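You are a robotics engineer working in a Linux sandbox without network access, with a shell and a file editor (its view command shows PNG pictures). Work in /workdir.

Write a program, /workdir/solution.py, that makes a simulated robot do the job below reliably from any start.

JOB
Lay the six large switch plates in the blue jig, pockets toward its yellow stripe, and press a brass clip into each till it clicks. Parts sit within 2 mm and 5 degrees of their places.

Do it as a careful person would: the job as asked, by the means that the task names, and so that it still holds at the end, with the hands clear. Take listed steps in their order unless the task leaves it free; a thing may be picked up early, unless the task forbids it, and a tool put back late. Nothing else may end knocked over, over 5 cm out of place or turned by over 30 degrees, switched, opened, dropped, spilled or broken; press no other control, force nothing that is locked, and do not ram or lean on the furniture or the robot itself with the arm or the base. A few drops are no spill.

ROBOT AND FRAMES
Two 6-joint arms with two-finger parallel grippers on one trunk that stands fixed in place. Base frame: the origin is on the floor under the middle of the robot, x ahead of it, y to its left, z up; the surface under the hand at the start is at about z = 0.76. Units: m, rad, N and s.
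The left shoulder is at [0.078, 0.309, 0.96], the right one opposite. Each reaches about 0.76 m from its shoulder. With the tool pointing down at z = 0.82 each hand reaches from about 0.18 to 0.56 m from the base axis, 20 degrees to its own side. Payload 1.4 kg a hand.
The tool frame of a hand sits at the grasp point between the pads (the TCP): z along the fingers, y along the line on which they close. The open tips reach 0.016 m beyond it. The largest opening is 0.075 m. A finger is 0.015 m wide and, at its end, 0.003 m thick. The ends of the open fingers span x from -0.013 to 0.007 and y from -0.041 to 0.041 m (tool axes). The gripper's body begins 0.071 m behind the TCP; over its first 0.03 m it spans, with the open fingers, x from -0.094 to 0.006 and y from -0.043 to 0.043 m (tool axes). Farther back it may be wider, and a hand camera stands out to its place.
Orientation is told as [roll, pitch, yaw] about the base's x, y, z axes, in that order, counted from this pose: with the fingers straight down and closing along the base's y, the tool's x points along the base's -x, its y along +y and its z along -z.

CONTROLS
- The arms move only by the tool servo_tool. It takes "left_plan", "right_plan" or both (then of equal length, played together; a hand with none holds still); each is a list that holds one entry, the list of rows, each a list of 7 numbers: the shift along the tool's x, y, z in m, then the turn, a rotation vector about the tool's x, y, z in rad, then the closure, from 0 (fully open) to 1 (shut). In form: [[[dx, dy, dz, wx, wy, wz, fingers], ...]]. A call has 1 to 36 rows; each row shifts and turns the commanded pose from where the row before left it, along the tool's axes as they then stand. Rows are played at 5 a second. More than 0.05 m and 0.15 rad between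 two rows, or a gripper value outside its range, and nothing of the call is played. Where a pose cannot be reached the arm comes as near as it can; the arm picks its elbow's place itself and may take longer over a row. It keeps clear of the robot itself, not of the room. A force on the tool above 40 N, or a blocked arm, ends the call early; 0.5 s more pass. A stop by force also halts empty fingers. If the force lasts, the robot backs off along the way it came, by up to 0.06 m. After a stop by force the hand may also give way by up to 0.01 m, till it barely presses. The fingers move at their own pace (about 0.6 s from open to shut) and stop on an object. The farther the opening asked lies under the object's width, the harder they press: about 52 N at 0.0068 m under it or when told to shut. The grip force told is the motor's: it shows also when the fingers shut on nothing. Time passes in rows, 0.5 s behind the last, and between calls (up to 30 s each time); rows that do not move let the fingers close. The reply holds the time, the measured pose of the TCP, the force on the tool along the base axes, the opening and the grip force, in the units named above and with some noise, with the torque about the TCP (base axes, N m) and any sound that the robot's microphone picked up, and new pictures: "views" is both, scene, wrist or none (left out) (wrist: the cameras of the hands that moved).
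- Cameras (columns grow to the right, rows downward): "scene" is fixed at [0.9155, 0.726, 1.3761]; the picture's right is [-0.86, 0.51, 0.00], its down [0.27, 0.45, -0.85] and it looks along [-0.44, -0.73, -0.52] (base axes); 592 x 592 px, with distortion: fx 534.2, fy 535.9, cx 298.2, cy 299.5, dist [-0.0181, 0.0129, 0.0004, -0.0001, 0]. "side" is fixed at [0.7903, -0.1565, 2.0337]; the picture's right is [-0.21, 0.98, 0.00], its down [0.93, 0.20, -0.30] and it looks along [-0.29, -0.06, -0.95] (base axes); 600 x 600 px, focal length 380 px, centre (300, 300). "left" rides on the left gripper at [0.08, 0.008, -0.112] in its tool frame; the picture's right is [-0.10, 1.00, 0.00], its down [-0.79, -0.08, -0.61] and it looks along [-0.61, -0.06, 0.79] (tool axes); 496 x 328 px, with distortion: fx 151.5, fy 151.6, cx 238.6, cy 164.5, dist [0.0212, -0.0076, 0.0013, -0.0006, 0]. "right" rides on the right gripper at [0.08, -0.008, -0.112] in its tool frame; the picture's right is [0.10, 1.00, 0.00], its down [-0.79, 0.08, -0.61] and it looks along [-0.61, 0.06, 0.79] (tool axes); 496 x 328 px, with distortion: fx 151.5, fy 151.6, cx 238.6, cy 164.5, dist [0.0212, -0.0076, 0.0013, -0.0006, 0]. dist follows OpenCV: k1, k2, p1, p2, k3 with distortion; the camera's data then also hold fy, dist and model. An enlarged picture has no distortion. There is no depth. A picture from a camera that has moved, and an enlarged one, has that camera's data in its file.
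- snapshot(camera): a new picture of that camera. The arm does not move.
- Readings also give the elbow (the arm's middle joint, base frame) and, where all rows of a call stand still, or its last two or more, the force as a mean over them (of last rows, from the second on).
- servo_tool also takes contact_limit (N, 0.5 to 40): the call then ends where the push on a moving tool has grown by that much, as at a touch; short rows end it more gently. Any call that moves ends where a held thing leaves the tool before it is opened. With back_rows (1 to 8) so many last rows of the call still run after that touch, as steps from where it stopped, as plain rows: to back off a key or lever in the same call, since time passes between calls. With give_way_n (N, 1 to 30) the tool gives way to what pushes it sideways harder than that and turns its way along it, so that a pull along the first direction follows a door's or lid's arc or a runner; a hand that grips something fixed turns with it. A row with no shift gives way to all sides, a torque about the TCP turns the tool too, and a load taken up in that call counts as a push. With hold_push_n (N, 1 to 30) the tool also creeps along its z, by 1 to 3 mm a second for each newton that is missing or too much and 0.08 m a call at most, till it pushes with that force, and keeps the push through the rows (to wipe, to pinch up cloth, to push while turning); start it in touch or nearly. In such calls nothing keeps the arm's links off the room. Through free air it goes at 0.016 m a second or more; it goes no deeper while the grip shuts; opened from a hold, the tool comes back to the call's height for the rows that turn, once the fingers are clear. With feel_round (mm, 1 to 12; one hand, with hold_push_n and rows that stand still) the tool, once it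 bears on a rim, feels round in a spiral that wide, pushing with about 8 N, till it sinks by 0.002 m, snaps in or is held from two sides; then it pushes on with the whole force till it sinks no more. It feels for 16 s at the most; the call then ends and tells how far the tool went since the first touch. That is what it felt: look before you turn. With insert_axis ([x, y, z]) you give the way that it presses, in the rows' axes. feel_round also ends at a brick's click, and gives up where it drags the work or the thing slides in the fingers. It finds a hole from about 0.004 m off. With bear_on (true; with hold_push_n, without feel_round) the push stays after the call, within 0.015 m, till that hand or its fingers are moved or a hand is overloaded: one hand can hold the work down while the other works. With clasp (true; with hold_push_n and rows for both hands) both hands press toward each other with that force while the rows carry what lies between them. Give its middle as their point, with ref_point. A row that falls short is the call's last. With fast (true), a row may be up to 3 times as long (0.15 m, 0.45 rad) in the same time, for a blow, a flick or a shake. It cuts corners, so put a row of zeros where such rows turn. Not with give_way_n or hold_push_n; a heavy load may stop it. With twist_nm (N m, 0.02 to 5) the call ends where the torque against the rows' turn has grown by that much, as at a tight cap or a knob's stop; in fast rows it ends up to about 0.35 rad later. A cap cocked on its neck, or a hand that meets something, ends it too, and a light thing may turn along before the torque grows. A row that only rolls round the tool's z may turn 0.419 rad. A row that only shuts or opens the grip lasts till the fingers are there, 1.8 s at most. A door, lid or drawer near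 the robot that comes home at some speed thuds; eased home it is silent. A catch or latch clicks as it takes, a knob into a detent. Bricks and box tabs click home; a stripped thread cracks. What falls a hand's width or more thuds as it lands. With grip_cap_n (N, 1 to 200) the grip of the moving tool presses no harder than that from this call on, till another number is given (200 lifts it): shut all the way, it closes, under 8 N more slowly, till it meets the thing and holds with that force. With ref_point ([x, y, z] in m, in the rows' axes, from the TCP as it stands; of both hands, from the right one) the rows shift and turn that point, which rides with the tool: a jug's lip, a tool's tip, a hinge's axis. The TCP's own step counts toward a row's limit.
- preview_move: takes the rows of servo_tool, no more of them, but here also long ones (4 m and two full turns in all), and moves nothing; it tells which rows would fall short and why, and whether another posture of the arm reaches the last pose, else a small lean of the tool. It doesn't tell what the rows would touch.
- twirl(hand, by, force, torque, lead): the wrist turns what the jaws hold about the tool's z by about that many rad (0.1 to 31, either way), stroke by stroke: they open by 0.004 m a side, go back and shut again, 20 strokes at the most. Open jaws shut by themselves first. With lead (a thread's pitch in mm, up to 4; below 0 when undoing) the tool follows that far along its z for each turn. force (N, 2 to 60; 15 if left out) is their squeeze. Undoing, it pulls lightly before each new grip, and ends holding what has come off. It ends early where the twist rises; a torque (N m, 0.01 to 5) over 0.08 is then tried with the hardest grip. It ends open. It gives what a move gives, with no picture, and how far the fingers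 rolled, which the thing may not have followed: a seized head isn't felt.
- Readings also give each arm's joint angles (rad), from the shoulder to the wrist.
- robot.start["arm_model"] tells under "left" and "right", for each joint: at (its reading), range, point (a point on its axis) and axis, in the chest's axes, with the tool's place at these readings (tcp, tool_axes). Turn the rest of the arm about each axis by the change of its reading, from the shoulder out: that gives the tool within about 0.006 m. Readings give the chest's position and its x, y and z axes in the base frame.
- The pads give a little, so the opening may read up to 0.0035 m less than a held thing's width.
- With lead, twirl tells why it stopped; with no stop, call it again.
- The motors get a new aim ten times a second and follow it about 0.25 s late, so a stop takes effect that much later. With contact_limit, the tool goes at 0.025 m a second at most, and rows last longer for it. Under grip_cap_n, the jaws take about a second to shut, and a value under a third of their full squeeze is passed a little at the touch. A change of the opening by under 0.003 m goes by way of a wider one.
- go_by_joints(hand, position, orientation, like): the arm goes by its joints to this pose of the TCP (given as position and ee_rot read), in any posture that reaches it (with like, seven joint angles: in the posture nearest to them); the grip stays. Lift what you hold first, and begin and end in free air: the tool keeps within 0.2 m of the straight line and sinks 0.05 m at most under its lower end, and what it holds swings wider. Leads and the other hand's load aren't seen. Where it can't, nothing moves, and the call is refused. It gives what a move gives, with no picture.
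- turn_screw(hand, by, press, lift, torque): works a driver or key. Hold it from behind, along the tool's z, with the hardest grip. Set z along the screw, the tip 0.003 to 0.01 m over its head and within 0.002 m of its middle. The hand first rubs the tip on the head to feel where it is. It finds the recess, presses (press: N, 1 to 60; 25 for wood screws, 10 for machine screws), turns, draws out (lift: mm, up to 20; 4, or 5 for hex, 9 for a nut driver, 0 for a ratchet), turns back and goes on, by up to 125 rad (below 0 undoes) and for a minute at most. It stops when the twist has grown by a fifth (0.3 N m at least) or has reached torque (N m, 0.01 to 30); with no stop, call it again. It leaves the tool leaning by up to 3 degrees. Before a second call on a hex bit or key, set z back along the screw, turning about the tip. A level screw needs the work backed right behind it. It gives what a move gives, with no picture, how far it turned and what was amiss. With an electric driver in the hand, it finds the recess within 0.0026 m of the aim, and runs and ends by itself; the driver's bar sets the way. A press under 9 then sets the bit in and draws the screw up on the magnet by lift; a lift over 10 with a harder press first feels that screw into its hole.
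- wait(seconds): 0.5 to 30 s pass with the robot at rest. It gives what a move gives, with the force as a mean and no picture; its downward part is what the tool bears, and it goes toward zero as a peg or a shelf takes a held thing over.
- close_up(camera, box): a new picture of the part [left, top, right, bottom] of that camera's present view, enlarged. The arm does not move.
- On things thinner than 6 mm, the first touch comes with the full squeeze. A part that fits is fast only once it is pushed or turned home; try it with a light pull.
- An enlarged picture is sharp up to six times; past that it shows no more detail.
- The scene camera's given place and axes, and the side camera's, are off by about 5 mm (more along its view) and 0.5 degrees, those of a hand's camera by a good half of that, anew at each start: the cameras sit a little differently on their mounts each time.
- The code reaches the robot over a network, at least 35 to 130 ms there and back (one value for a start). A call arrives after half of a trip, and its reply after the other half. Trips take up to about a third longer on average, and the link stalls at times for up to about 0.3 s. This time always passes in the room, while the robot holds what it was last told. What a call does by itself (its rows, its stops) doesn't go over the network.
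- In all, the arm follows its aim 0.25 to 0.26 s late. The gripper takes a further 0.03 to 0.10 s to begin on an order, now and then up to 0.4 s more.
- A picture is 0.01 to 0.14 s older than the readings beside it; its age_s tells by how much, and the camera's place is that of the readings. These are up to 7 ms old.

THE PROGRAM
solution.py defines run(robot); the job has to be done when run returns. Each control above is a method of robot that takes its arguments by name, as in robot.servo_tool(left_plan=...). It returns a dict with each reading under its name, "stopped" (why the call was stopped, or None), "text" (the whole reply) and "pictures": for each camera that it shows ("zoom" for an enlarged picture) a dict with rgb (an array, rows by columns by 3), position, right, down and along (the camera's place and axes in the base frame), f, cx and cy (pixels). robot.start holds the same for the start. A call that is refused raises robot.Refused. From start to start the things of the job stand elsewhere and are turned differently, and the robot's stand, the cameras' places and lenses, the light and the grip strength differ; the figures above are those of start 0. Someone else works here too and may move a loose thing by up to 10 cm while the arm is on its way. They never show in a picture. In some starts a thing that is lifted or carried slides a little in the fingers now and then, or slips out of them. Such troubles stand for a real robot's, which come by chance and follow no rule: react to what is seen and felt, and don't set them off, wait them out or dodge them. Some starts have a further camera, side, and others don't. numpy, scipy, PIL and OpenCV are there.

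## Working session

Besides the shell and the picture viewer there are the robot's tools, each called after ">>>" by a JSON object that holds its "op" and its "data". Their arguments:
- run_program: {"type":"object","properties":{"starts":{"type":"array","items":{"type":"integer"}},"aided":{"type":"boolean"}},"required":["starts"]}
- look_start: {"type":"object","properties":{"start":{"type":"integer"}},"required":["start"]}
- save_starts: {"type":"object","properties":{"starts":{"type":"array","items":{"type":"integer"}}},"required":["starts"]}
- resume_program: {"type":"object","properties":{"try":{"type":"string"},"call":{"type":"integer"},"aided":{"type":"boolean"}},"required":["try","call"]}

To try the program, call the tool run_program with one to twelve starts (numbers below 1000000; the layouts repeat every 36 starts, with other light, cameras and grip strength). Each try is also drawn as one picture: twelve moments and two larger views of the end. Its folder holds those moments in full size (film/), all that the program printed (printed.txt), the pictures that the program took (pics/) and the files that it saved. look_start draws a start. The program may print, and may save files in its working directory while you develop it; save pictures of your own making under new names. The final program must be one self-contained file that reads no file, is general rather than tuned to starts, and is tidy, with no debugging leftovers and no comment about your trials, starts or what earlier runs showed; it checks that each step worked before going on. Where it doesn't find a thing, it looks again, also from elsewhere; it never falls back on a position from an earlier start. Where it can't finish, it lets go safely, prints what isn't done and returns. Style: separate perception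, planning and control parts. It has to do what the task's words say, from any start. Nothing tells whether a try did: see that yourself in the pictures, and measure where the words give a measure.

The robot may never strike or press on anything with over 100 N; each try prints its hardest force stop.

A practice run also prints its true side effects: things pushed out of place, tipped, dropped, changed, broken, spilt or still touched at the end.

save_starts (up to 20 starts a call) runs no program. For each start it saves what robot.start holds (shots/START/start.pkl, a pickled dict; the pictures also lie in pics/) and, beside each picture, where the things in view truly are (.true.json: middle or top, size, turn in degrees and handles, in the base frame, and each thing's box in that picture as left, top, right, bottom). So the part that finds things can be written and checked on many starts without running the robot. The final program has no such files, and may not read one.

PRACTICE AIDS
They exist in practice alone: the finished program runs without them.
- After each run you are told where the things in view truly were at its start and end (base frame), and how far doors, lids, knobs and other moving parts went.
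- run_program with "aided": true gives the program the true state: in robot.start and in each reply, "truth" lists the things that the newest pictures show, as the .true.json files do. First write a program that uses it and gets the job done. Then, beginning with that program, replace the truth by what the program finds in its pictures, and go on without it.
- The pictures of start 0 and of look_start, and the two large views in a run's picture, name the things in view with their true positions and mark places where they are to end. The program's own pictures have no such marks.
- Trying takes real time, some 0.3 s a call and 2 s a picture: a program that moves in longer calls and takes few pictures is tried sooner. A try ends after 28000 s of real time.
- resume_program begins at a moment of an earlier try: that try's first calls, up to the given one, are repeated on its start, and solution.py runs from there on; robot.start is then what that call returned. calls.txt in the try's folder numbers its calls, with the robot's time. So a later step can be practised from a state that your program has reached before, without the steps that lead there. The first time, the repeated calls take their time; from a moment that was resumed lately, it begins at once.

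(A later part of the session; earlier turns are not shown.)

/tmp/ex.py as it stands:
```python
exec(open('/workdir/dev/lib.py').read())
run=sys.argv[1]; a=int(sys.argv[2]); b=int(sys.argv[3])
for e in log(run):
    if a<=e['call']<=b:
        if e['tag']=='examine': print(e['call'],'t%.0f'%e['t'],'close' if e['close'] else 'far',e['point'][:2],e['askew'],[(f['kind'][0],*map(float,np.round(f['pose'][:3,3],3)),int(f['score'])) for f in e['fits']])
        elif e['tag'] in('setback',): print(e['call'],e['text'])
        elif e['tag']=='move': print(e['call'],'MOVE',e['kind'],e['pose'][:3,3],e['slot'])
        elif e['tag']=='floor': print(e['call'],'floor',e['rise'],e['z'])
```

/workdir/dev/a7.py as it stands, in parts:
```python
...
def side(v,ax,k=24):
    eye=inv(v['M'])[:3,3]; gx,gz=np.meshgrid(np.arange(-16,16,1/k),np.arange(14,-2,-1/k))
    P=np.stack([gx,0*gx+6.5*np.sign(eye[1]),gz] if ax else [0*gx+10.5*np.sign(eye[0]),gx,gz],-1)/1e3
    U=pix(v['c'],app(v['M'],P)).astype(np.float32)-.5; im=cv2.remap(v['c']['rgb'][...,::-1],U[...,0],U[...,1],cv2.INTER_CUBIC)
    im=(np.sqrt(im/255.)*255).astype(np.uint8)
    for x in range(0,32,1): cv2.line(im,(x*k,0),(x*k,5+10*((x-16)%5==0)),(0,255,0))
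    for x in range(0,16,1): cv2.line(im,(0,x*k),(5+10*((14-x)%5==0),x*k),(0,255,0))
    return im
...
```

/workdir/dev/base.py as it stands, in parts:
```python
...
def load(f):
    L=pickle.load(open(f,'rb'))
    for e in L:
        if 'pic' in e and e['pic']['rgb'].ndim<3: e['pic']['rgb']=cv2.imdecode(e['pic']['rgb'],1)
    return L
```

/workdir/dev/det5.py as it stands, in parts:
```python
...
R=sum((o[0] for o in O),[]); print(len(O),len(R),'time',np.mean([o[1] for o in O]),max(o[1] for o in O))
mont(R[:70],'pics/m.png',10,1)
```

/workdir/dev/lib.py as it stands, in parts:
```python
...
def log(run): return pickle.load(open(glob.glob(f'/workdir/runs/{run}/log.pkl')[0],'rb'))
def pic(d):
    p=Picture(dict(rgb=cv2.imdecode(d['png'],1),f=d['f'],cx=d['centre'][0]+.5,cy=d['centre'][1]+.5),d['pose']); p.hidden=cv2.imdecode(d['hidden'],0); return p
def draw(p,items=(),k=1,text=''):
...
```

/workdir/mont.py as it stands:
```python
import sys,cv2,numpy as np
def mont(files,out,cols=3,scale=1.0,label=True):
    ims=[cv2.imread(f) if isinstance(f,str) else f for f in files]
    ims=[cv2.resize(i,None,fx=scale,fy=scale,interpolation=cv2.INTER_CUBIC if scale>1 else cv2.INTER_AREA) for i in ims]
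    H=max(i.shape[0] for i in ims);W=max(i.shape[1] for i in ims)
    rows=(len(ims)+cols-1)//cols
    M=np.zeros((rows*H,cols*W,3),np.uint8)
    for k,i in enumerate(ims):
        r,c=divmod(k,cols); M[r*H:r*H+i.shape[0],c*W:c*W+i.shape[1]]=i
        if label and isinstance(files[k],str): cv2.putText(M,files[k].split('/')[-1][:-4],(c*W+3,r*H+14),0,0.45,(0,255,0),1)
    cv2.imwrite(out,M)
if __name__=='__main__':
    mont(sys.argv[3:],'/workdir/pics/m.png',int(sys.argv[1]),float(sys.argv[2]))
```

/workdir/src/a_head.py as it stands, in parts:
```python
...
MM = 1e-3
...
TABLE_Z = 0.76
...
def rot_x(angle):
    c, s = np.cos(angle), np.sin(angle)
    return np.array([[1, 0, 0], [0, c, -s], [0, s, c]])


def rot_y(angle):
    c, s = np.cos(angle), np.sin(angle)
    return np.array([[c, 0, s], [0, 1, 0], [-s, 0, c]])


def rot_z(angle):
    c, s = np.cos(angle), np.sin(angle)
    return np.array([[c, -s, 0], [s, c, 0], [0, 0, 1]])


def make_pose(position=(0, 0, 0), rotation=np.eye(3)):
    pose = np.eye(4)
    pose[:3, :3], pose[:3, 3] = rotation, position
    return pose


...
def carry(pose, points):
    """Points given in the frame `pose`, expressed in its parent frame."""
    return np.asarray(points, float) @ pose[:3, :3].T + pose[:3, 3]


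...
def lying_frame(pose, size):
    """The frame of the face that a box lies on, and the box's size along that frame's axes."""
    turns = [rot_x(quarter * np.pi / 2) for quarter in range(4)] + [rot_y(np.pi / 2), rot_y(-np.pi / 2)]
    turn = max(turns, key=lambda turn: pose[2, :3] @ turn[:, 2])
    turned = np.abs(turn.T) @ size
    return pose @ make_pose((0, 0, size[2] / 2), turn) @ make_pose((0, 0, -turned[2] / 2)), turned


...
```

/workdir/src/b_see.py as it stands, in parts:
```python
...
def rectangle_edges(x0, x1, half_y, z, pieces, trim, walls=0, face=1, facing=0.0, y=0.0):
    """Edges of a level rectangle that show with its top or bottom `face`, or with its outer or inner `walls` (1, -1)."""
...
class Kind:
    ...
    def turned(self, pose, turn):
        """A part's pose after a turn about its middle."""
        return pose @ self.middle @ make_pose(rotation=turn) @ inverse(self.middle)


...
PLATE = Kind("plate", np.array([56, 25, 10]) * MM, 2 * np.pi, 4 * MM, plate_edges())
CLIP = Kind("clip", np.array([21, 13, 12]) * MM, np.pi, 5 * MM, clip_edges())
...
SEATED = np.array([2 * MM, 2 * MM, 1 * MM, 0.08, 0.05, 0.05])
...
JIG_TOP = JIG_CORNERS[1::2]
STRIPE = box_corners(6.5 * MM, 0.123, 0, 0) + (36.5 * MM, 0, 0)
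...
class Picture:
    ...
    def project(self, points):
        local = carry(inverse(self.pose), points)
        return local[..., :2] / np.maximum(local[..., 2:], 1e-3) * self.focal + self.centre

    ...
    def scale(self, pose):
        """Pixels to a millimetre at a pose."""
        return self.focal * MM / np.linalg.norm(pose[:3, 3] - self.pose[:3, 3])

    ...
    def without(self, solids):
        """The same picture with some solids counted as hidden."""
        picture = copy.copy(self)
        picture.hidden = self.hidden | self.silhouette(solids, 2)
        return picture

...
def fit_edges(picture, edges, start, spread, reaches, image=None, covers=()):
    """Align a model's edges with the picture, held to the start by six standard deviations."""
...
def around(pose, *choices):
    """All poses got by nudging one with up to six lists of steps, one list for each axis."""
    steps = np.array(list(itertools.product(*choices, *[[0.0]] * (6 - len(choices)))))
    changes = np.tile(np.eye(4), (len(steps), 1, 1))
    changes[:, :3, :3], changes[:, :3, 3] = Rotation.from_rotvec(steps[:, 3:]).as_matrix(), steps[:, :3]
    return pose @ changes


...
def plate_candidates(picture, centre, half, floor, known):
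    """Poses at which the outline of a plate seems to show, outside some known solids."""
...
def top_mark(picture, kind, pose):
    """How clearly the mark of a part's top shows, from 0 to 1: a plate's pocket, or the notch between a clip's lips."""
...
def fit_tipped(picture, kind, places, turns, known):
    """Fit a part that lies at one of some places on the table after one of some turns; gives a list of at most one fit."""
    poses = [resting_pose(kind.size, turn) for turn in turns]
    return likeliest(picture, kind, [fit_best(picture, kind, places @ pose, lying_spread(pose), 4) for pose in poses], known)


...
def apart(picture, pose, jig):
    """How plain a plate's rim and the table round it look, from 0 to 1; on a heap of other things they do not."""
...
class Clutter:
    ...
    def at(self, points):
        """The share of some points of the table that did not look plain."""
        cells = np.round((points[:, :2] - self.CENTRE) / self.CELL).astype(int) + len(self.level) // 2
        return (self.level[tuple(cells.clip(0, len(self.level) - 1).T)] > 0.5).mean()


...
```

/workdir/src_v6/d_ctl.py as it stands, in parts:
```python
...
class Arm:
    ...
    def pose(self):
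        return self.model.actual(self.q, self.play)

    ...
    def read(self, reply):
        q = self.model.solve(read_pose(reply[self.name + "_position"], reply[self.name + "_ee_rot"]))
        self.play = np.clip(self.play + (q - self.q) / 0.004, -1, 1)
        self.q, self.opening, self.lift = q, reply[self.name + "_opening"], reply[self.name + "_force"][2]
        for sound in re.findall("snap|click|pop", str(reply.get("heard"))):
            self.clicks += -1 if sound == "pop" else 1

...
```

>>> {"op": "run_program", "data": {"starts": [20,23,24,26,28,29]}}

```text
start 20: the program ran to its end; ended at 453 s after 177 calls; force stops 0; side effects: none; picture: runs/022_start20/film.png
truly, at the start (base frame, m): large switch plate middle [0.497, -0.235, 0.765], turned 8.0 degrees; large switch plate middle [0.435, -0.325, 0.765], turned 14.0 degrees; large switch plate middle [0.57, -0.351, 0.765], turned -177.0 degrees; large switch plate middle [0.459, -0.41, 0.765], turned 165.0 degrees; large switch plate middle [0.597, -0.515, 0.765], turned 140.0 degrees; large switch plate middle [0.558, -0.439, 0.765], turned -25.0 degrees; brass contact clip middle [0.309, 0.282, 0.766], turned 158.0 degrees; brass contact clip middle [0.445, 0.287, 0.766], turned 49.0 degrees; brass contact clip middle [0.466, 0.209, 0.766], turned -148.0 degrees; brass contact clip middle [0.507, 0.325, 0.766], turned 72.0 degrees; brass contact clip middle [0.44, 0.095, 0.766], turned 3.0 degrees; brass contact clip middle [0.593, 0.114, 0.766], turned -162.0 degrees; steel clip dish middle [0.53, 0.025, 0.765], turned 94.0 degrees; moulded switch plate middle [0.649, 0.096, 0.762], turned -56.0 degrees; moulded switch plate middle [0.666, 0.083, 0.767],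 turned -96.0 degrees; moulded switch plate middle [0.664, 0.031, 0.767], turned -148.0 degrees
truly, at the end (base frame, m): large switch plate middle [0.497, -0.235, 0.765], turned 8.0 degrees; large switch plate middle [0.435, -0.325, 0.765], turned 14.0 degrees; large switch plate middle [0.57, -0.351, 0.765], turned -177.0 degrees; large switch plate middle [0.386, -0.387, 0.773], turned -76.0 degrees; large switch plate middle [0.597, -0.515, 0.765], turned 140.0 degrees; large switch plate middle [0.558, -0.439, 0.765], turned -25.0 degrees; brass contact clip middle [0.309, 0.282, 0.766], turned 158.0 degrees; brass contact clip middle [0.439, 0.328, 0.766], turned 154.0 degrees; brass contact clip middle [0.466, 0.209, 0.766], turned -148.0 degrees; brass contact clip middle [0.507, 0.325, 0.766], turned 72.0 degrees; brass contact clip middle [0.44, 0.095, 0.766], turned 3.0 degrees; brass contact clip middle [0.593, 0.114, 0.766], turned -162.0 degrees; press lever middle [0.566, -0.771, 1.047], turned to -0.0 degrees (shut 0.0, open 95.0); microfibre cloth middle [0.308, -0.838, 0.763]
truly, parts that move: press lever turns from 0 (shut) to 95 (open) degrees: -0 at the start, -0 to -0 on the way, -0 at the end; pliers handle turns from 0 (shut) to 17 (open) degrees: 0 at the start, 0 to 0 on the way, 0 at the end
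tip plate 47
after tip [array([0.346, 0.194, 0.918])] 0 308.1
a plate is no longer where it was
plate askew left 0 missing 1 390.1
tip clip 42
after tip [array([ 0.001, -0.   , -1.   ])] 0 444.7
clip askew left 1 missing 0 444.7
Not done: slot 1 lacks its plate; slot 2 lacks its plate; slot 3 lacks its plate; slot 4 lacks its plate; slot 5 lacks its plate; slot 6 lacks its plate; slot 1 lacks its clip; slot 2 lacks its clip; slot 3 lacks its clip; slot 4 lacks its clip; slot 5 lacks its clip; slot 6 lacks its clip.
t 453 calls 177 cpu 134

start 23: the program ran to its end; ended at 401 s after 172 calls; force stops 0; side effects: none; picture: runs/022_start23/film.png
truly, at the start (base frame, m): large switch plate middle [0.524, -0.292, 0.765], turned 124.0 degrees; large switch plate middle [0.437, -0.148, 0.765], turned 19.0 degrees; large switch plate middle [0.558, -0.22, 0.765], turned 0.0 degrees; large switch plate middle [0.623, -0.372, 0.765], turned -161.0 degrees; large switch plate middle [0.542, -0.063, 0.765], turned -57.0 degrees; large switch plate middle [0.527, -0.377, 0.765], turned 24.0 degrees; brass contact clip middle [0.637, 0.336, 0.766], turned -169.0 degrees; brass contact clip middle [0.466, 0.401, 0.766], turned 80.0 degrees; brass contact clip middle [0.482, 0.254, 0.766], turned 68.0 degrees; brass contact clip middle [0.504, 0.034, 0.766], turned -142.0 degrees; brass contact clip middle [0.595, -0.006, 0.766], turned 42.0 degrees; brass contact clip middle [0.597, 0.301, 0.766], turned -109.0 degrees; contact clip middle [0.513, 0.12, 0.765], turned -134.0 degrees; contact clip middle [0.51, 0.092, 0.765], turned 129.0 degrees; contact clip middle [0.516, 0.104, 0.765], turned 108.0 degrees; contact clip middle [0.522, 0.136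, 0.765], turned -161.0 degrees
truly, at the end (base frame, m): large switch plate middle [0.524, -0.292, 0.765], turned 124.0 degrees; large switch plate middle [0.381, -0.205, 0.773], turned -16.0 degrees; large switch plate middle [0.558, -0.22, 0.765], turned 0.0 degrees; large switch plate middle [0.623, -0.372, 0.765], turned -161.0 degrees; large switch plate middle [0.542, -0.063, 0.765], turned -57.0 degrees; large switch plate middle [0.527, -0.377, 0.765], turned 24.0 degrees; brass contact clip middle [0.637, 0.336, 0.766], turned -169.0 degrees; brass contact clip middle [0.433, 0.427, 0.766], turned 169.0 degrees; brass contact clip middle [0.482, 0.254, 0.766], turned 68.0 degrees; brass contact clip middle [0.504, 0.034, 0.766], turned -142.0 degrees; brass contact clip middle [0.595, -0.006, 0.766], turned 42.0 degrees; brass contact clip middle [0.597, 0.301, 0.766], turned -109.0 degrees; press lever middle [0.566, -0.671, 1.047], turned to -0.0 degrees (shut 0.0, open 95.0); microfibre cloth middle [0.307, -0.738, 0.763]; press ram middle [0.63, -0.714, 0.96], slid to -0.0 (shut 0.0, open 0.062)
truly, parts that move: press lever turns from 0 (shut) to 95 (open) degrees: -0 at the start, -0 to -0 on the way, -0 at the end; press ram slides from 0 (shut) to 62 (open) mm: -0 at the start, -0 to -0 on the way, -0 at the end; probe arm turns from -48 (shut) to 0 (open) degrees: -48 at the start, -48 to -48 on the way, -48 at the end
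tip plate -33
after tip [] 1 342.4
plate askew left 0 missing 1 342.4
tip clip 42
after tip [array([0.172, 0.985, 0.004])] 0 394.9
clip askew left 1 missing 0 394.9
Not done: slot 1 lacks its plate; slot 2 lacks its plate; slot 3 lacks its plate; slot 4 lacks its plate; slot 5 lacks its plate; slot 6 lacks its plate; slot 1 lacks its clip; slot 2 lacks its clip; slot 3 lacks its clip; slot 4 lacks its clip; slot 5 lacks its clip; slot 6 lacks its clip.
t 401 calls 172 cpu 111

start 24: the program ran to its end; ended at 691 s after 232 calls; force stops 0; side effects: none; picture: runs/022_start24/film.png
truly, at the start (base frame, m): large switch plate middle [0.615, -0.359, 0.765], turned -131.0 degrees; large switch plate middle [0.442, -0.292, 0.765], turned 6.0 degrees; large switch plate middle [0.486, -0.391, 0.765], turned 116.0 degrees; large switch plate middle [0.521, -0.226, 0.765], turned 140.0 degrees; large switch plate middle [0.479, -0.072, 0.765], turned -65.0 degrees; large switch plate middle [0.553, -0.081, 0.765], turned -25.0 degrees; brass contact clip middle [0.627, 0.222, 0.766], turned -67.0 degrees; brass contact clip middle [0.405, 0.192, 0.766], turned 72.0 degrees; brass contact clip middle [0.439, 0.16, 0.766], turned -85.0 degrees; brass contact clip middle [0.579, 0.178, 0.766], turned 11.0 degrees; brass contact clip middle [0.508, 0.251, 0.766], turned -44.0 degrees; brass contact clip middle [0.609, 0.296, 0.766], turned -101.0 degrees; contact clip middle [0.51, 0.042, 0.765], turned 129.0 degrees; contact clip middle [0.527, 0.04, 0.765], turned 106.0 degrees; contact clip middle [0.516, 0.054, 0.765], turned 108.0 degrees; contact clip middle [0.513, 0.07, 0.765], turned -134.0 degrees
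truly, at the end (base frame, m): large switch plate middle [0.615, -0.359, 0.765], turned -131.0 degrees; large switch plate middle [0.279, -0.122, 0.765], turned -62.0 degrees; large switch plate middle [0.486, -0.391, 0.765], turned 116.0 degrees; large switch plate middle [0.521, -0.226, 0.765], turned 140.0 degrees; large switch plate middle [0.479, -0.072, 0.765], turned -65.0 degrees; large switch plate middle [0.553, -0.081, 0.765], turned -25.0 degrees; brass contact clip middle [0.627, 0.222, 0.766], turned -67.0 degrees; brass contact clip middle [0.405, 0.192, 0.766], turned 72.0 degrees; brass contact clip middle [0.476, 0.161, 0.766], turned -19.0 degrees; brass contact clip middle [0.579, 0.178, 0.766], turned 11.0 degrees; brass contact clip middle [0.508, 0.251, 0.766], turned -44.0 degrees; brass contact clip middle [0.609, 0.296, 0.766], turned -101.0 degrees; press lever middle [0.566, -0.721, 1.047], turned to -0.0 degrees (shut 0.0, open 95.0); microfibre cloth middle [0.307, -0.788, 0.763]
truly, parts that move: press lever turns from 0 (shut) to 95 (open) degrees: -0 at the start, -0 to -0 on the way, -0 at the end; press ram slides from 0 (shut) to 62 (open) mm: -0 at the start, -0 to -0 on the way, -0 at the end; probe arm turns from -48 (shut) to 0 (open) degrees: -48 at the start, -48 to -48 on the way, -48 at the end
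tip plate -33
after tip [array([-0.954,  0.3  , -0.006])] 0 333.2
a plate is no longer where it was
Setback: a plate is no longer where it was.
Setback: a plate is no longer where it was.
plate askew left 0 missing 0 618.8
tip clip 42
after tip [array([0.325, 0.946, 0.001])] 0 675.2
clip askew left 1 missing 0 675.2
Not done: slot 1 lacks its plate; slot 2 lacks its plate; slot 3 lacks its plate; slot 4 lacks its plate; slot 5 lacks its plate; slot 6 lacks its plate; slot 1 lacks its clip; slot 2 lacks its clip; slot 3 lacks its clip; slot 4 lacks its clip; slot 5 lacks its clip; slot 6 lacks its clip.
t 691 calls 232 cpu 262

start 26: the program ran to its end; ended at 419 s after 172 calls; force stops 0; side effects: none; picture: runs/022_start26/film.png
truly, at the start (base frame, m): large switch plate middle [0.486, -0.057, 0.765], turned -96.0 degrees; large switch plate middle [0.436, -0.27, 0.765], turned 7.0 degrees; large switch plate middle [0.6, -0.455, 0.765], turned -169.0 degrees; large switch plate middle [0.537, -0.11, 0.765], turned 87.0 degrees; large switch plate middle [0.507, -0.192, 0.765], turned -22.0 degrees; large switch plate middle [0.567, -0.325, 0.765], turned -57.0 degrees; brass contact clip middle [0.468, 0.32, 0.766], turned 173.0 degrees; brass contact clip middle [0.453, 0.193, 0.766], turned -143.0 degrees; brass contact clip middle [0.504, 0.216, 0.766], turned 106.0 degrees; brass contact clip middle [0.45, 0.357, 0.766], turned -9.0 degrees; brass contact clip middle [0.57, 0.263, 0.766], turned -140.0 degrees; brass contact clip middle [0.489, 0.4, 0.766], turned -112.0 degrees; steel clip dish middle [0.53, 0.075, 0.765], turned 94.0 degrees; moulded switch plate middle [0.649, 0.145, 0.762], turned -56.0 degrees; moulded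 switch plate middle [0.666, 0.132, 0.767], turned -96.0 degrees; moulded switch plate middle [0.653, -0.057, 0.762], turned -63.0 degrees
truly, at the end (base frame, m): large switch plate middle [0.486, -0.057, 0.765], turned -96.0 degrees; large switch plate middle [0.379, -0.215, 0.773], turned -18.0 degrees; large switch plate middle [0.6, -0.455, 0.765], turned -169.0 degrees; large switch plate middle [0.537, -0.11, 0.765], turned 87.0 degrees; large switch plate middle [0.507, -0.192, 0.765], turned -22.0 degrees; large switch plate middle [0.567, -0.325, 0.765], turned -57.0 degrees; brass contact clip middle [0.497, 0.303, 0.766], turned 180.0 degrees; brass contact clip middle [0.453, 0.193, 0.766], turned -143.0 degrees; brass contact clip middle [0.504, 0.216, 0.766], turned 106.0 degrees; brass contact clip middle [0.45, 0.357, 0.766], turned -9.0 degrees; brass contact clip middle [0.57, 0.263, 0.766], turned -140.0 degrees; brass contact clip middle [0.489, 0.4, 0.766], turned -112.0 degrees; press lever middle [0.566, -0.721, 1.047], turned to -0.0 degrees (shut 0.0, open 95.0); microfibre cloth middle [0.307, -0.788, 0.763]
truly, parts that move: press lever turns from 0 (shut) to 95 (open) degrees: -0 at the start, -0 to -0 on the way, -0 at the end; press ram slides from 0 (shut) to 62 (open) mm: -0 at the start, -0 to -0 on the way, -0 at the end; probe arm turns from -48 (shut) to 0 (open) degrees: -48 at the start, -48 to -48 on the way, -48 at the end; pliers handle turns from 0 (shut) to 17 (open) degrees: 0 at the start, 0 to 0 on the way, 0 at the end
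tip plate -33
after tip [] 1 346.6
plate askew left 0 missing 1 346.6
tip clip 42
after tip [array([-0.029, -0.03 ,  0.999]), array([0.018, 1.   , 0.001])] 0 401.0
clip askew left 2 missing 0 401.0
Not done: slot 1 lacks its plate; slot 2 lacks its plate; slot 3 lacks its plate; slot 4 lacks its plate; slot 5 lacks its plate; slot 6 lacks its plate; slot 1 lacks its clip; slot 2 lacks its clip; slot 3 lacks its clip; slot 4 lacks its clip; slot 5 lacks its clip; slot 6 lacks its clip.
t 418 calls 172 cpu 124

start 28: the program ran to its end; ended at 352 s after 156 calls; force stops 0; side effects: none; picture: runs/022_start28/film.png
truly, at the start (base frame, m): large switch plate middle [0.518, -0.219, 0.765], turned 12.0 degrees; large switch plate middle [0.433, -0.322, 0.765], turned 18.0 degrees; large switch plate middle [0.562, -0.118, 0.765], turned -60.0 degrees; large switch plate middle [0.551, -0.416, 0.765], turned -166.0 degrees; large switch plate middle [0.474, -0.461, 0.765], turned 27.0 degrees; large switch plate middle [0.534, -0.318, 0.765], turned -55.0 degrees; brass contact clip middle [0.546, 0.153, 0.766], turned 179.0 degrees; brass contact clip middle [0.315, 0.06, 0.766], turned -45.0 degrees; brass contact clip middle [0.455, -0.007, 0.766], turned 75.0 degrees; brass contact clip middle [0.457, -0.142, 0.766], turned -141.0 degrees; brass contact clip middle [0.507, 0.21, 0.766], turned -53.0 degrees; brass contact clip middle [0.492, 0.127, 0.766], turned -4.0 degrees; steel clip dish middle [0.53, 0.025, 0.765], turned 94.0 degrees; assembled switch plate middle [0.63, -0.27, 0.762], turned 85.0 degrees; assembled switch plate middle [0.624, -0.308, 0.762], turned 84.0 degrees; assembled switch plate middle [0.639, -0.233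, 0.762], turned 85.0 degrees
truly, at the end (base frame, m): large switch plate middle [0.518, -0.219, 0.765], turned 12.0 degrees; large switch plate middle [0.36, -0.285, 0.765], turned 17.0 degrees; large switch plate middle [0.562, -0.118, 0.765], turned -60.0 degrees; large switch plate middle [0.551, -0.416, 0.765], turned -166.0 degrees; large switch plate middle [0.474, -0.461, 0.765], turned 27.0 degrees; large switch plate middle [0.534, -0.318, 0.765], turned -55.0 degrees; brass contact clip middle [0.546, 0.153, 0.766], turned 179.0 degrees; brass contact clip middle [0.315, 0.06, 0.766], turned -45.0 degrees; brass contact clip middle [0.455, -0.007, 0.766], turned 75.0 degrees; brass contact clip middle [0.496, -0.153, 0.766], turned 139.0 degrees; brass contact clip middle [0.507, 0.21, 0.766], turned -53.0 degrees; brass contact clip middle [0.492, 0.127, 0.766], turned -4.0 degrees; press lever middle [0.566, -0.771, 1.047], turned to -0.0 degrees (shut 0.0, open 95.0); microfibre cloth middle [0.307, -0.838, 0.763]
truly, parts that move: press lever turns from 0 (shut) to 95 (open) degrees: -0 at the start, -0 to -0 on the way, -0 at the end; pliers handle turns from 0 (shut) to 17 (open) degrees: 0 at the start, 0 to 0 on the way, 0 at the end
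tip plate -33
Setback: the plate is not under the hand.
after tip [array([ 0., -0., -1.])] 0 266.7
a plate is no longer where it was
plate askew left 0 missing 0 300.6
tip clip 0
after tip [] 0 340.3
clip askew left 0 missing 0 340.3
Not done: slot 1 lacks its plate; slot 2 lacks its plate; slot 3 lacks its plate; slot 4 lacks its plate; slot 5 lacks its plate; slot 6 lacks its plate; slot 1 lacks its clip; slot 2 lacks its clip; slot 3 lacks its clip; slot 4 lacks its clip; slot 5 lacks its clip; slot 6 lacks its clip.
t 352 calls 156 cpu 97

start 29: the program ran to its end; ended at 436 s after 175 calls; force stops 0; side effects: none; picture: runs/022_start29/film.png
truly, at the start (base frame, m): large switch plate middle [0.464, 0.052, 0.765], turned 71.0 degrees; large switch plate middle [0.441, -0.129, 0.765], turned 13.0 degrees; large switch plate middle [0.543, -0.384, 0.765], turned 145.0 degrees; large switch plate middle [0.53, 0.011, 0.765], turned -118.0 degrees; large switch plate middle [0.487, -0.203, 0.765], turned -134.0 degrees; large switch plate middle [0.506, -0.103, 0.765], turned -100.0 degrees; brass contact clip middle [0.667, 0.384, 0.766], turned 14.0 degrees; brass contact clip middle [0.518, 0.323, 0.766], turned -20.0 degrees; brass contact clip middle [0.535, 0.386, 0.766], turned 74.0 degrees; brass contact clip middle [0.47, 0.41, 0.766], turned -38.0 degrees; brass contact clip middle [0.575, 0.302, 0.766], turned 41.0 degrees; brass contact clip middle [0.471, 0.327, 0.766], turned 172.0 degrees; press lever middle [0.566, -0.621, 1.047], turned to -0.0 degrees (shut 0.0, open 95.0); microfibre cloth middle [0.307, -0.688, 0.763]; press ram middle [0.63, -0.664, 0.96], slid to -0.0 (shut 0.0, open 0.062); assembled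 switch plate middle [0.624, -0.158, 0.762], turned 84.0 degrees
truly, at the end (base frame, m): large switch plate middle [0.464, 0.052, 0.765], turned 71.0 degrees; large switch plate middle [0.366, -0.127, 0.773], turned -118.0 degrees; large switch plate middle [0.543, -0.384, 0.765], turned 145.0 degrees; large switch plate middle [0.53, 0.011, 0.765], turned -118.0 degrees; large switch plate middle [0.487, -0.203, 0.765], turned -134.0 degrees; large switch plate middle [0.506, -0.103, 0.765], turned -100.0 degrees; brass contact clip middle [0.667, 0.384, 0.766], turned 14.0 degrees; brass contact clip middle [0.518, 0.323, 0.766], turned -20.0 degrees; brass contact clip middle [0.535, 0.386, 0.766], turned 74.0 degrees; brass contact clip middle [0.47, 0.41, 0.766], turned -38.0 degrees; brass contact clip middle [0.575, 0.302, 0.766], turned 41.0 degrees; brass contact clip middle [0.485, 0.278, 0.766], turned -93.0 degrees; microfibre cloth middle [0.307, -0.688, 0.763]; press lever middle [0.566, -0.621, 1.047], turned to -0.0 degrees (shut 0.0, open 95.0); press ram middle [0.63, -0.664, 0.96], slid to -0.0 (shut 0.0, open 0.062)
truly, parts that move: press lever turns from 0 (shut) to 95 (open) degrees: -0 at the start, -0 to -0 on the way, -0 at the end; press ram slides from 0 (shut) to 62 (open) mm: -0 at the start, -0 to -0 on the way, -0 at the end; probe arm turns from -48 (shut) to 0 (open) degrees: -48 at the start, -48 to -48 on the way, -48 at the end
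tip plate 47
after tip [] 1 366.9
plate askew left 0 missing 1 366.9
tip clip -25
after tip [array([-0.998,  0.059, -0.001])] 0 421.3
clip askew left 1 missing 0 421.3
Not done: slot 1 lacks its plate; slot 2 lacks its plate; slot 3 lacks its plate; slot 4 lacks its plate; slot 5 lacks its plate; slot 6 lacks its plate; slot 1 lacks its clip; slot 2 lacks its clip; slot 3 lacks its clip; slot 4 lacks its clip; slot 5 lacks its clip; slot 6 lacks its clip.
t 436 calls 175 cpu 123
```

```bash
cd /workdir; cat > /tmp/t8.py <<'E'
exec(open('/workdir/dev/lib.py').read())
K={'plate':PLATE,'clip':CLIP}; ims=[]; keep=[]
T={20:(0.386,-0.387,-76),23:(0.381,-0.205,-16),26:(0.379,-0.215,-18),29:(0.366,-0.127,-118),24:None}
for s in T:
    L=log('022_start%d'%s); J=[e for e in L if e['tag']=='cal'][0]['jig']
    mv=[e for e in L if e['tag']=='move'][0]; at=(mv['goal']@make_pose((0,0,.008)))[:3,3]
    for e in L:
        if e['tag']=='examine' and e['askew']=='plate':
            p=pic(e['picture']); c=p.project(at)
            if not (30<c[0]<466 and 30<c[1]<298) or abs(e['point'][:2]-at[:2]).max()>0.1: continue
            if s==24 and e['call']>150: continue
            keep.append((s,J,e,at)); k=200/(p.scale(make_pose(at))*100)
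            im=cv2.getRectSubPix(draw(p,[(K[f['kind']].edges,f['pose']) for f in e['fits']],k),(200,200),tuple(map(float,c*k))); cv2.putText(im,f"{s} {e['call']}",(2,12),0,.4,(0,0,255)); ims.append(im)
mont(ims,'pics/m.png',10,1); pickle.dump(keep,open('/tmp/side.pkl','wb')); print(len(ims))
E
python3 /tmp/t8.py; python3 /tmp/ex.py 022_start24 100 240 | cut -c1-160
```

```text
31
100 t204 far [0.365 0.026] None []
102 t207 far [0.45  0.173] None [('c', 0.507, 0.252, 0.759, 0), ('c', 0.438, 0.16, 0.76, 0), ('c', 0.404, 0.192, 0.76, 0)]
104 t211 far [0.468 0.343] None [('c', 0.506, 0.254, 0.76, 0)]
106 t215 far [0.415 0.505] None []
108 t218 far [0.519 0.544] None []
110 t220 far [0.575 0.372] None [('c', 0.607, 0.3, 0.759, 0)]
112 t224 far [0.569 0.192] None [('c', 0.578, 0.182, 0.759, 0), ('c', 0.626, 0.226, 0.759, 0), ('c', 0.608, 0.299, 0.759, 0)]
114 t228 far [0.501 0.024] None [('p', 0.48, -0.068, 0.76, 0)]
116 t232 far [0.635 0.019] None []
118 t235 far [0.69  0.189] None []
120 t240 far [0.696 0.367] None []
122 t244 far [0.653 0.54 ] None []
125 t257 close [ 0.443 -0.292] None [('p', 0.443, -0.293, 0.76, 0)]
125 MOVE plate [ 0.443 -0.293  0.77 ] None
141 t296 far [ 0.395 -0.226] plate []
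143 t306 far [ 0.419 -0.26 ] plate []
145 t315 far [ 0.444 -0.293] plate [('p', 0.521, -0.227, 0.76, 0), ('p', 0.485, -0.391, 0.761, 0)]
147 t324 far [ 0.47  -0.226] plate [('p', 0.522, -0.227, 0.76, 0)]
149 t333 far [ 0.395 -0.151] plate [('p', 0.521, -0.226, 0.76, 0), ('p', 0.432, -0.225, 0.773, 1)]
151 t344 close [ 0.432 -0.225] plate []
153 t352 close [ 0.432 -0.225] plate []
155 t362 far [ 0.432 -0.225] plate [('p', 0.52, -0.225, 0.76, 0)]
157 t370 far [ 0.432 -0.225] plate [('p', 0.522, -0.226, 0.76, 0)]
159 t380 far [ 0.507 -0.225] plate [('p', 0.521, -0.227, 0.759, 0)]
161 t389 far [ 0.432 -0.15 ] plate [('p', 0.521, -0.226, 0.76, 0), ('p', 0.479, -0.073, 0.76, 0), ('p', 0.43, -0.226, 0.768, 1)]
163 t401 close [ 0.43  -0.226] plate []
165 t409 close [ 0.43  -0.226] plate []
167 t418 far [ 0.43  -0.226] plate [('p', 0.521, -0.226, 0.76, 0)]
167 a plate is no longer where it was
169 t427 far [ 0.43  -0.226] plate [('p', 0.522, -0.227, 0.76, 0)]
171 t437 far [ 0.505 -0.226] plate [('p', 0.48, -0.074, 0.76, 0), ('p', 0.521, -0.227, 0.76, 0)]
173 t446 far [ 0.43  -0.151] plate [('p', 0.479, -0.073, 0.76, 0)]
175 t457 far [ 0.355 -0.226] plate [('p', 0.433, -0.224, 0.773, 1)]
179 t482 close [ 0.433 -0.224] plate [('p', 0.519, -0.224, 0.757, 0)]
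184 t507 far [ 0.433 -0.224] plate [('p', 0.523, -0.227, 0.76, 0)]
184 a plate is no longer where it was
186 t516 far [ 0.433 -0.224] plate [('p', 0.52, -0.226, 0.76, 0)]
188 t527 far [ 0.508 -0.224] plate [('p', 0.521, -0.226, 0.76, 0)]
190 t537 far [ 0.433 -0.149] plate [('p', 0.48, -0.071, 0.76, 0)]
192 t548 far [ 0.358 -0.224] plate [('p', 0.433, -0.224, 0.774, 1)]
196 t572 close [ 0.433 -0.224] plate [('p', 0.519, -0.224, 0.757, 0), ('p', 0.431, -0.223, 0.771, 1)]
196 MOVE plate [ 0.431 -0.223  0.771] None
213 t619 far [ 0.281 -0.104] plate [('p', 0.279, -0.121, 0.763, 0)]
216 t638 close [0.438 0.16 ] None [('c', 0.439, 0.162, 0.76, 0)]
216 MOVE clip [0.439 0.162 0.76 ] None
231 t675 far [0.468 0.173] clip [('c', 0.507, 0.253, 0.76, 0), ('c', 0.404, 0.194, 0.761, 0), ('c', 0.474, 0.157, 0.766, 1)]
```

View /workdir/pics/m.png

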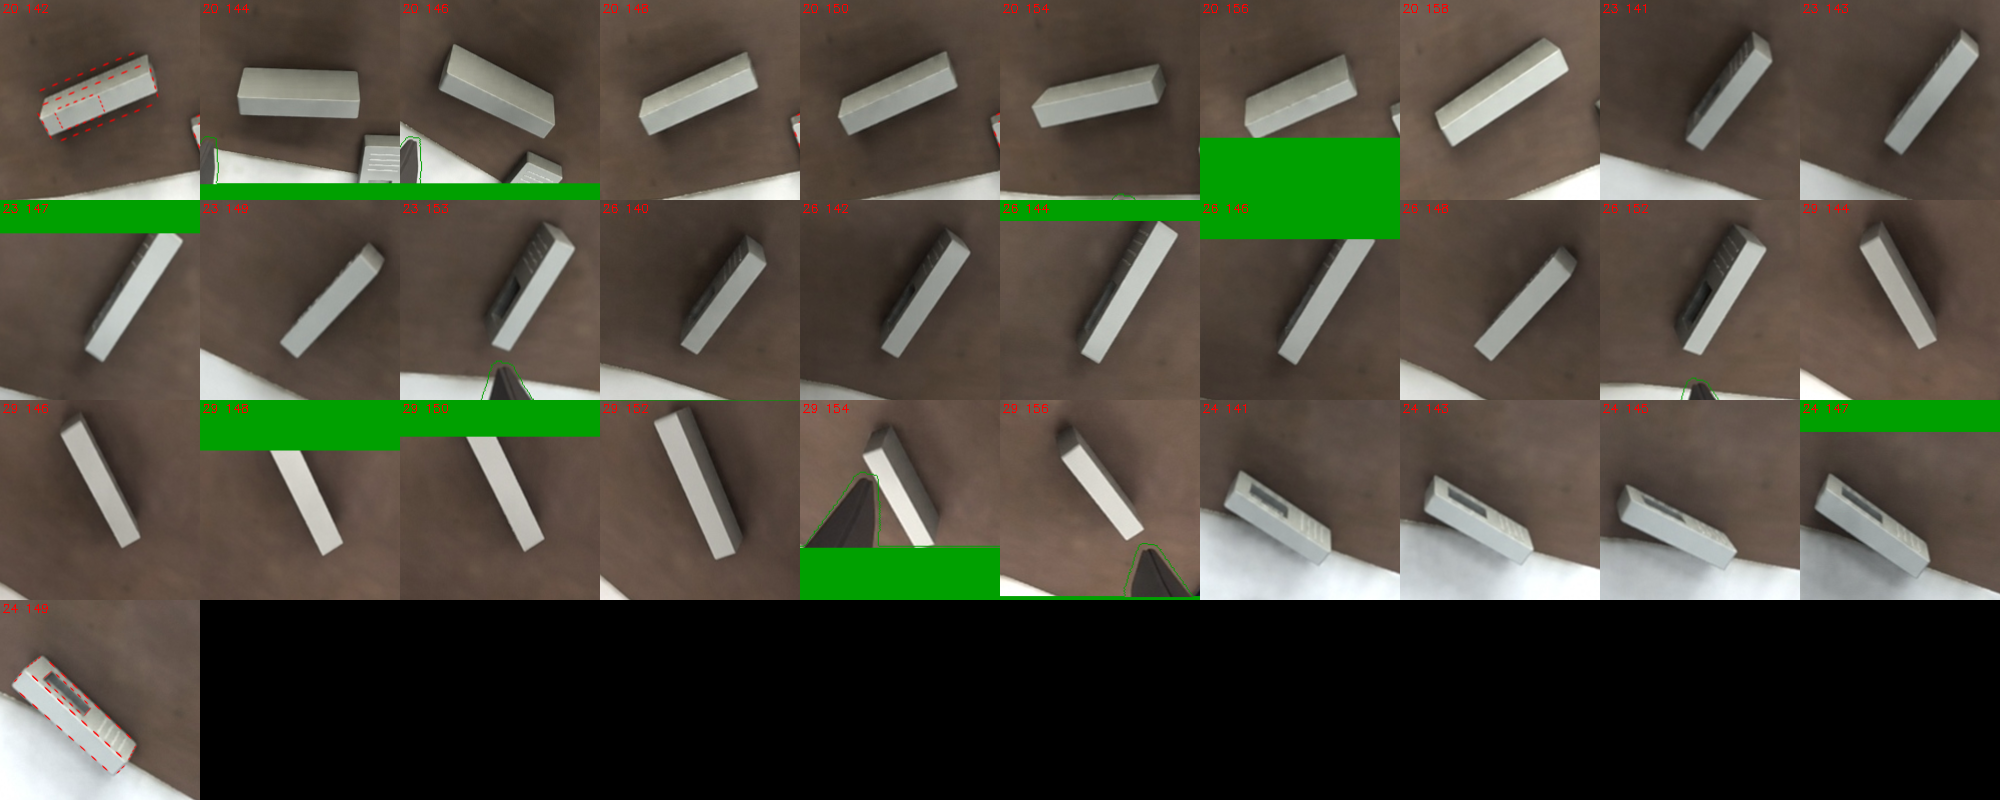

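```bash
cd /workdir; cat > /tmp/t9.py <<'E'
exec(open('/workdir/dev/lib.py').read())
cv2.setNumThreads(1)
K=pickle.load(open('/tmp/side.pkl','rb')); ims=[]
for s,J,e,at in K[::2]:
    p=pic(e['picture']); known=[carry(J,STRIPE)]; q=p.without([carry(J,JIG_TOP)])
    C=plate_candidates(q,e['point'][:2],0.05 if e['close'] else 0.14,TABLE_Z,known)
    near=[i for i,c in enumerate(C) if np.linalg.norm(c[:2,3]-at[:2])<0.03]
    out=f"{s} {e['call']} cand {near}/{len(C)}"
    if near:
        start=C[near[0]]; turns = [rot_z(yaw) @ rot_x(roll) for yaw in (0, np.pi) for roll in (np.pi / 2, -np.pi / 2)] + [rot_x(np.pi)]
        places = around(start, np.arange(-7, 8) * 1.5 * MM, np.arange(-15, 16) * 1.3 * MM, [0], [0], [0], (-0.06, 0, 0.06))
        f=fit_tipped(q,PLATE,places,turns,known)[0]
        foot, (length, width, height) = lying_frame(f.pose, PLATE.size)
        outline = rectangle_edges(-length / 2 / MM, length / 2 / MM, width / 2 / MM, height / MM, (4, 4), 1.5)
        sides = [fit_edges(q, side, foot, SEATED / 5, (2, 1.5)).score for side in np.split(np.array(outline), 4)]
        pockets = [top_mark(q, PLATE, PLATE.turned(f.pose, flip)) for flip in (rot_x(np.pi), rot_y(np.pi))]
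        out+=f" score {f.score:.2f} seen {f.seen:.2f} up {f.pose[:3,2]} sides {np.round(sides,2)} pk {np.round(pockets,2)} apart {apart(p,f.pose,J):.2f}"
        c=p.project(at); k=200/(p.scale(make_pose(at))*100)
        im=cv2.getRectSubPix(draw(p,[(PLATE.edges,f.pose)],k),(200,200),tuple(map(float,c*k))); cv2.putText(im,f"{s} {e['call']}",(2,12),0,.4,(0,0,255)); ims.append(im)
    print(out)
mont(ims,'pics/m.png',8,1)
E
python3 /tmp/t9.py
```

```text
20 142 cand [1, 2]/8 score 0.97 seen 1.00 up [0.973 0.231 0.003] sides [1.   0.96 1.   1.  ] pk [0.19 0.01] apart 0.18
20 146 cand [0, 1, 3, 5, 6, 7]/8 score 0.89 seen 1.00 up [0.97  0.243 0.004] sides [1. 1. 1. 1.] pk [0.11 0.22] apart 0.00
20 150 cand [2, 3]/8 score 0.99 seen 1.00 up [0.974 0.226 0.002] sides [1. 1. 1. 1.] pk [0.08 0.05] apart 0.36
20 156 cand [0, 1, 2, 3, 4]/8 score 1.00 seen 0.98 up [0.972 0.233 0.001] sides [1. 1. 1. 1.] pk [0.2  0.11] apart 0.08
23 141 cand [0]/8 score 0.66 seen 1.00 up [0.263 0.965 0.005] sides [0.75 0.75 0.12 0.77] pk [0.34 0.17] apart 0.06
23 147 cand [2, 6]/8 score 0.57 seen 1.00 up [-0.27  -0.963 -0.002] sides [0.06 0.75 0.05 0.81] pk [0. 0.] apart 0.00
23 153 cand [6]/8 score 0.61 seen 1.00 up [-0.271 -0.962 -0.01 ] sides [0.02 1.   0.   1.  ] pk [0. 0.] apart 0.00
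26 142 cand [1, 2, 7]/8 score 0.50 seen 1.00 up [0.295 0.955 0.004] sides [0.07 0.77 0.5  0.75] pk [0.21 0.14] apart 0.08
26 146 cand [2]/8 score 0.37 seen 1.00 up [-0.226 -0.974 -0.001] sides [0.02 0.31 0.75 0.35] pk [0. 0.] apart 0.48
26 152 cand [3, 4]/8 score 0.72 seen 1.00 up [-0.302 -0.953 -0.011] sides [0.5  1.   0.15 1.  ] pk [0. 0.] apart 0.00
29 146 cand []/8
29 150 cand [3]/8 score 1.00 seen 0.82 up [ 0.886 -0.464 -0.005] sides [0. 1. 1. 1.] pk [0. 0.] apart 0.00
29 154 cand [3, 5]/8 score 0.39 seen 0.98 up [-0.94   0.342  0.   ] sides [0.33 0.25 1.   0.02] pk [0. 0.] apart 0.40
24 141 cand [0]/8 score 0.81 seen 1.00 up [-0.953  0.303  0.011] sides [0.5  0.75 1.   1.  ] pk [0. 0.] apart 0.91
24 145 cand [2]/8 score 0.77 seen 1.00 up [-0.956  0.295 -0.003] sides [1.   1.   0.75 0.25] pk [0. 0.] apart 0.63
24 149 cand [1]/8 score 0.92 seen 1.00 up [-0.954  0.3   -0.006] sides [1. 1. 1. 1.] pk [0. 0.] apart 0.80
```

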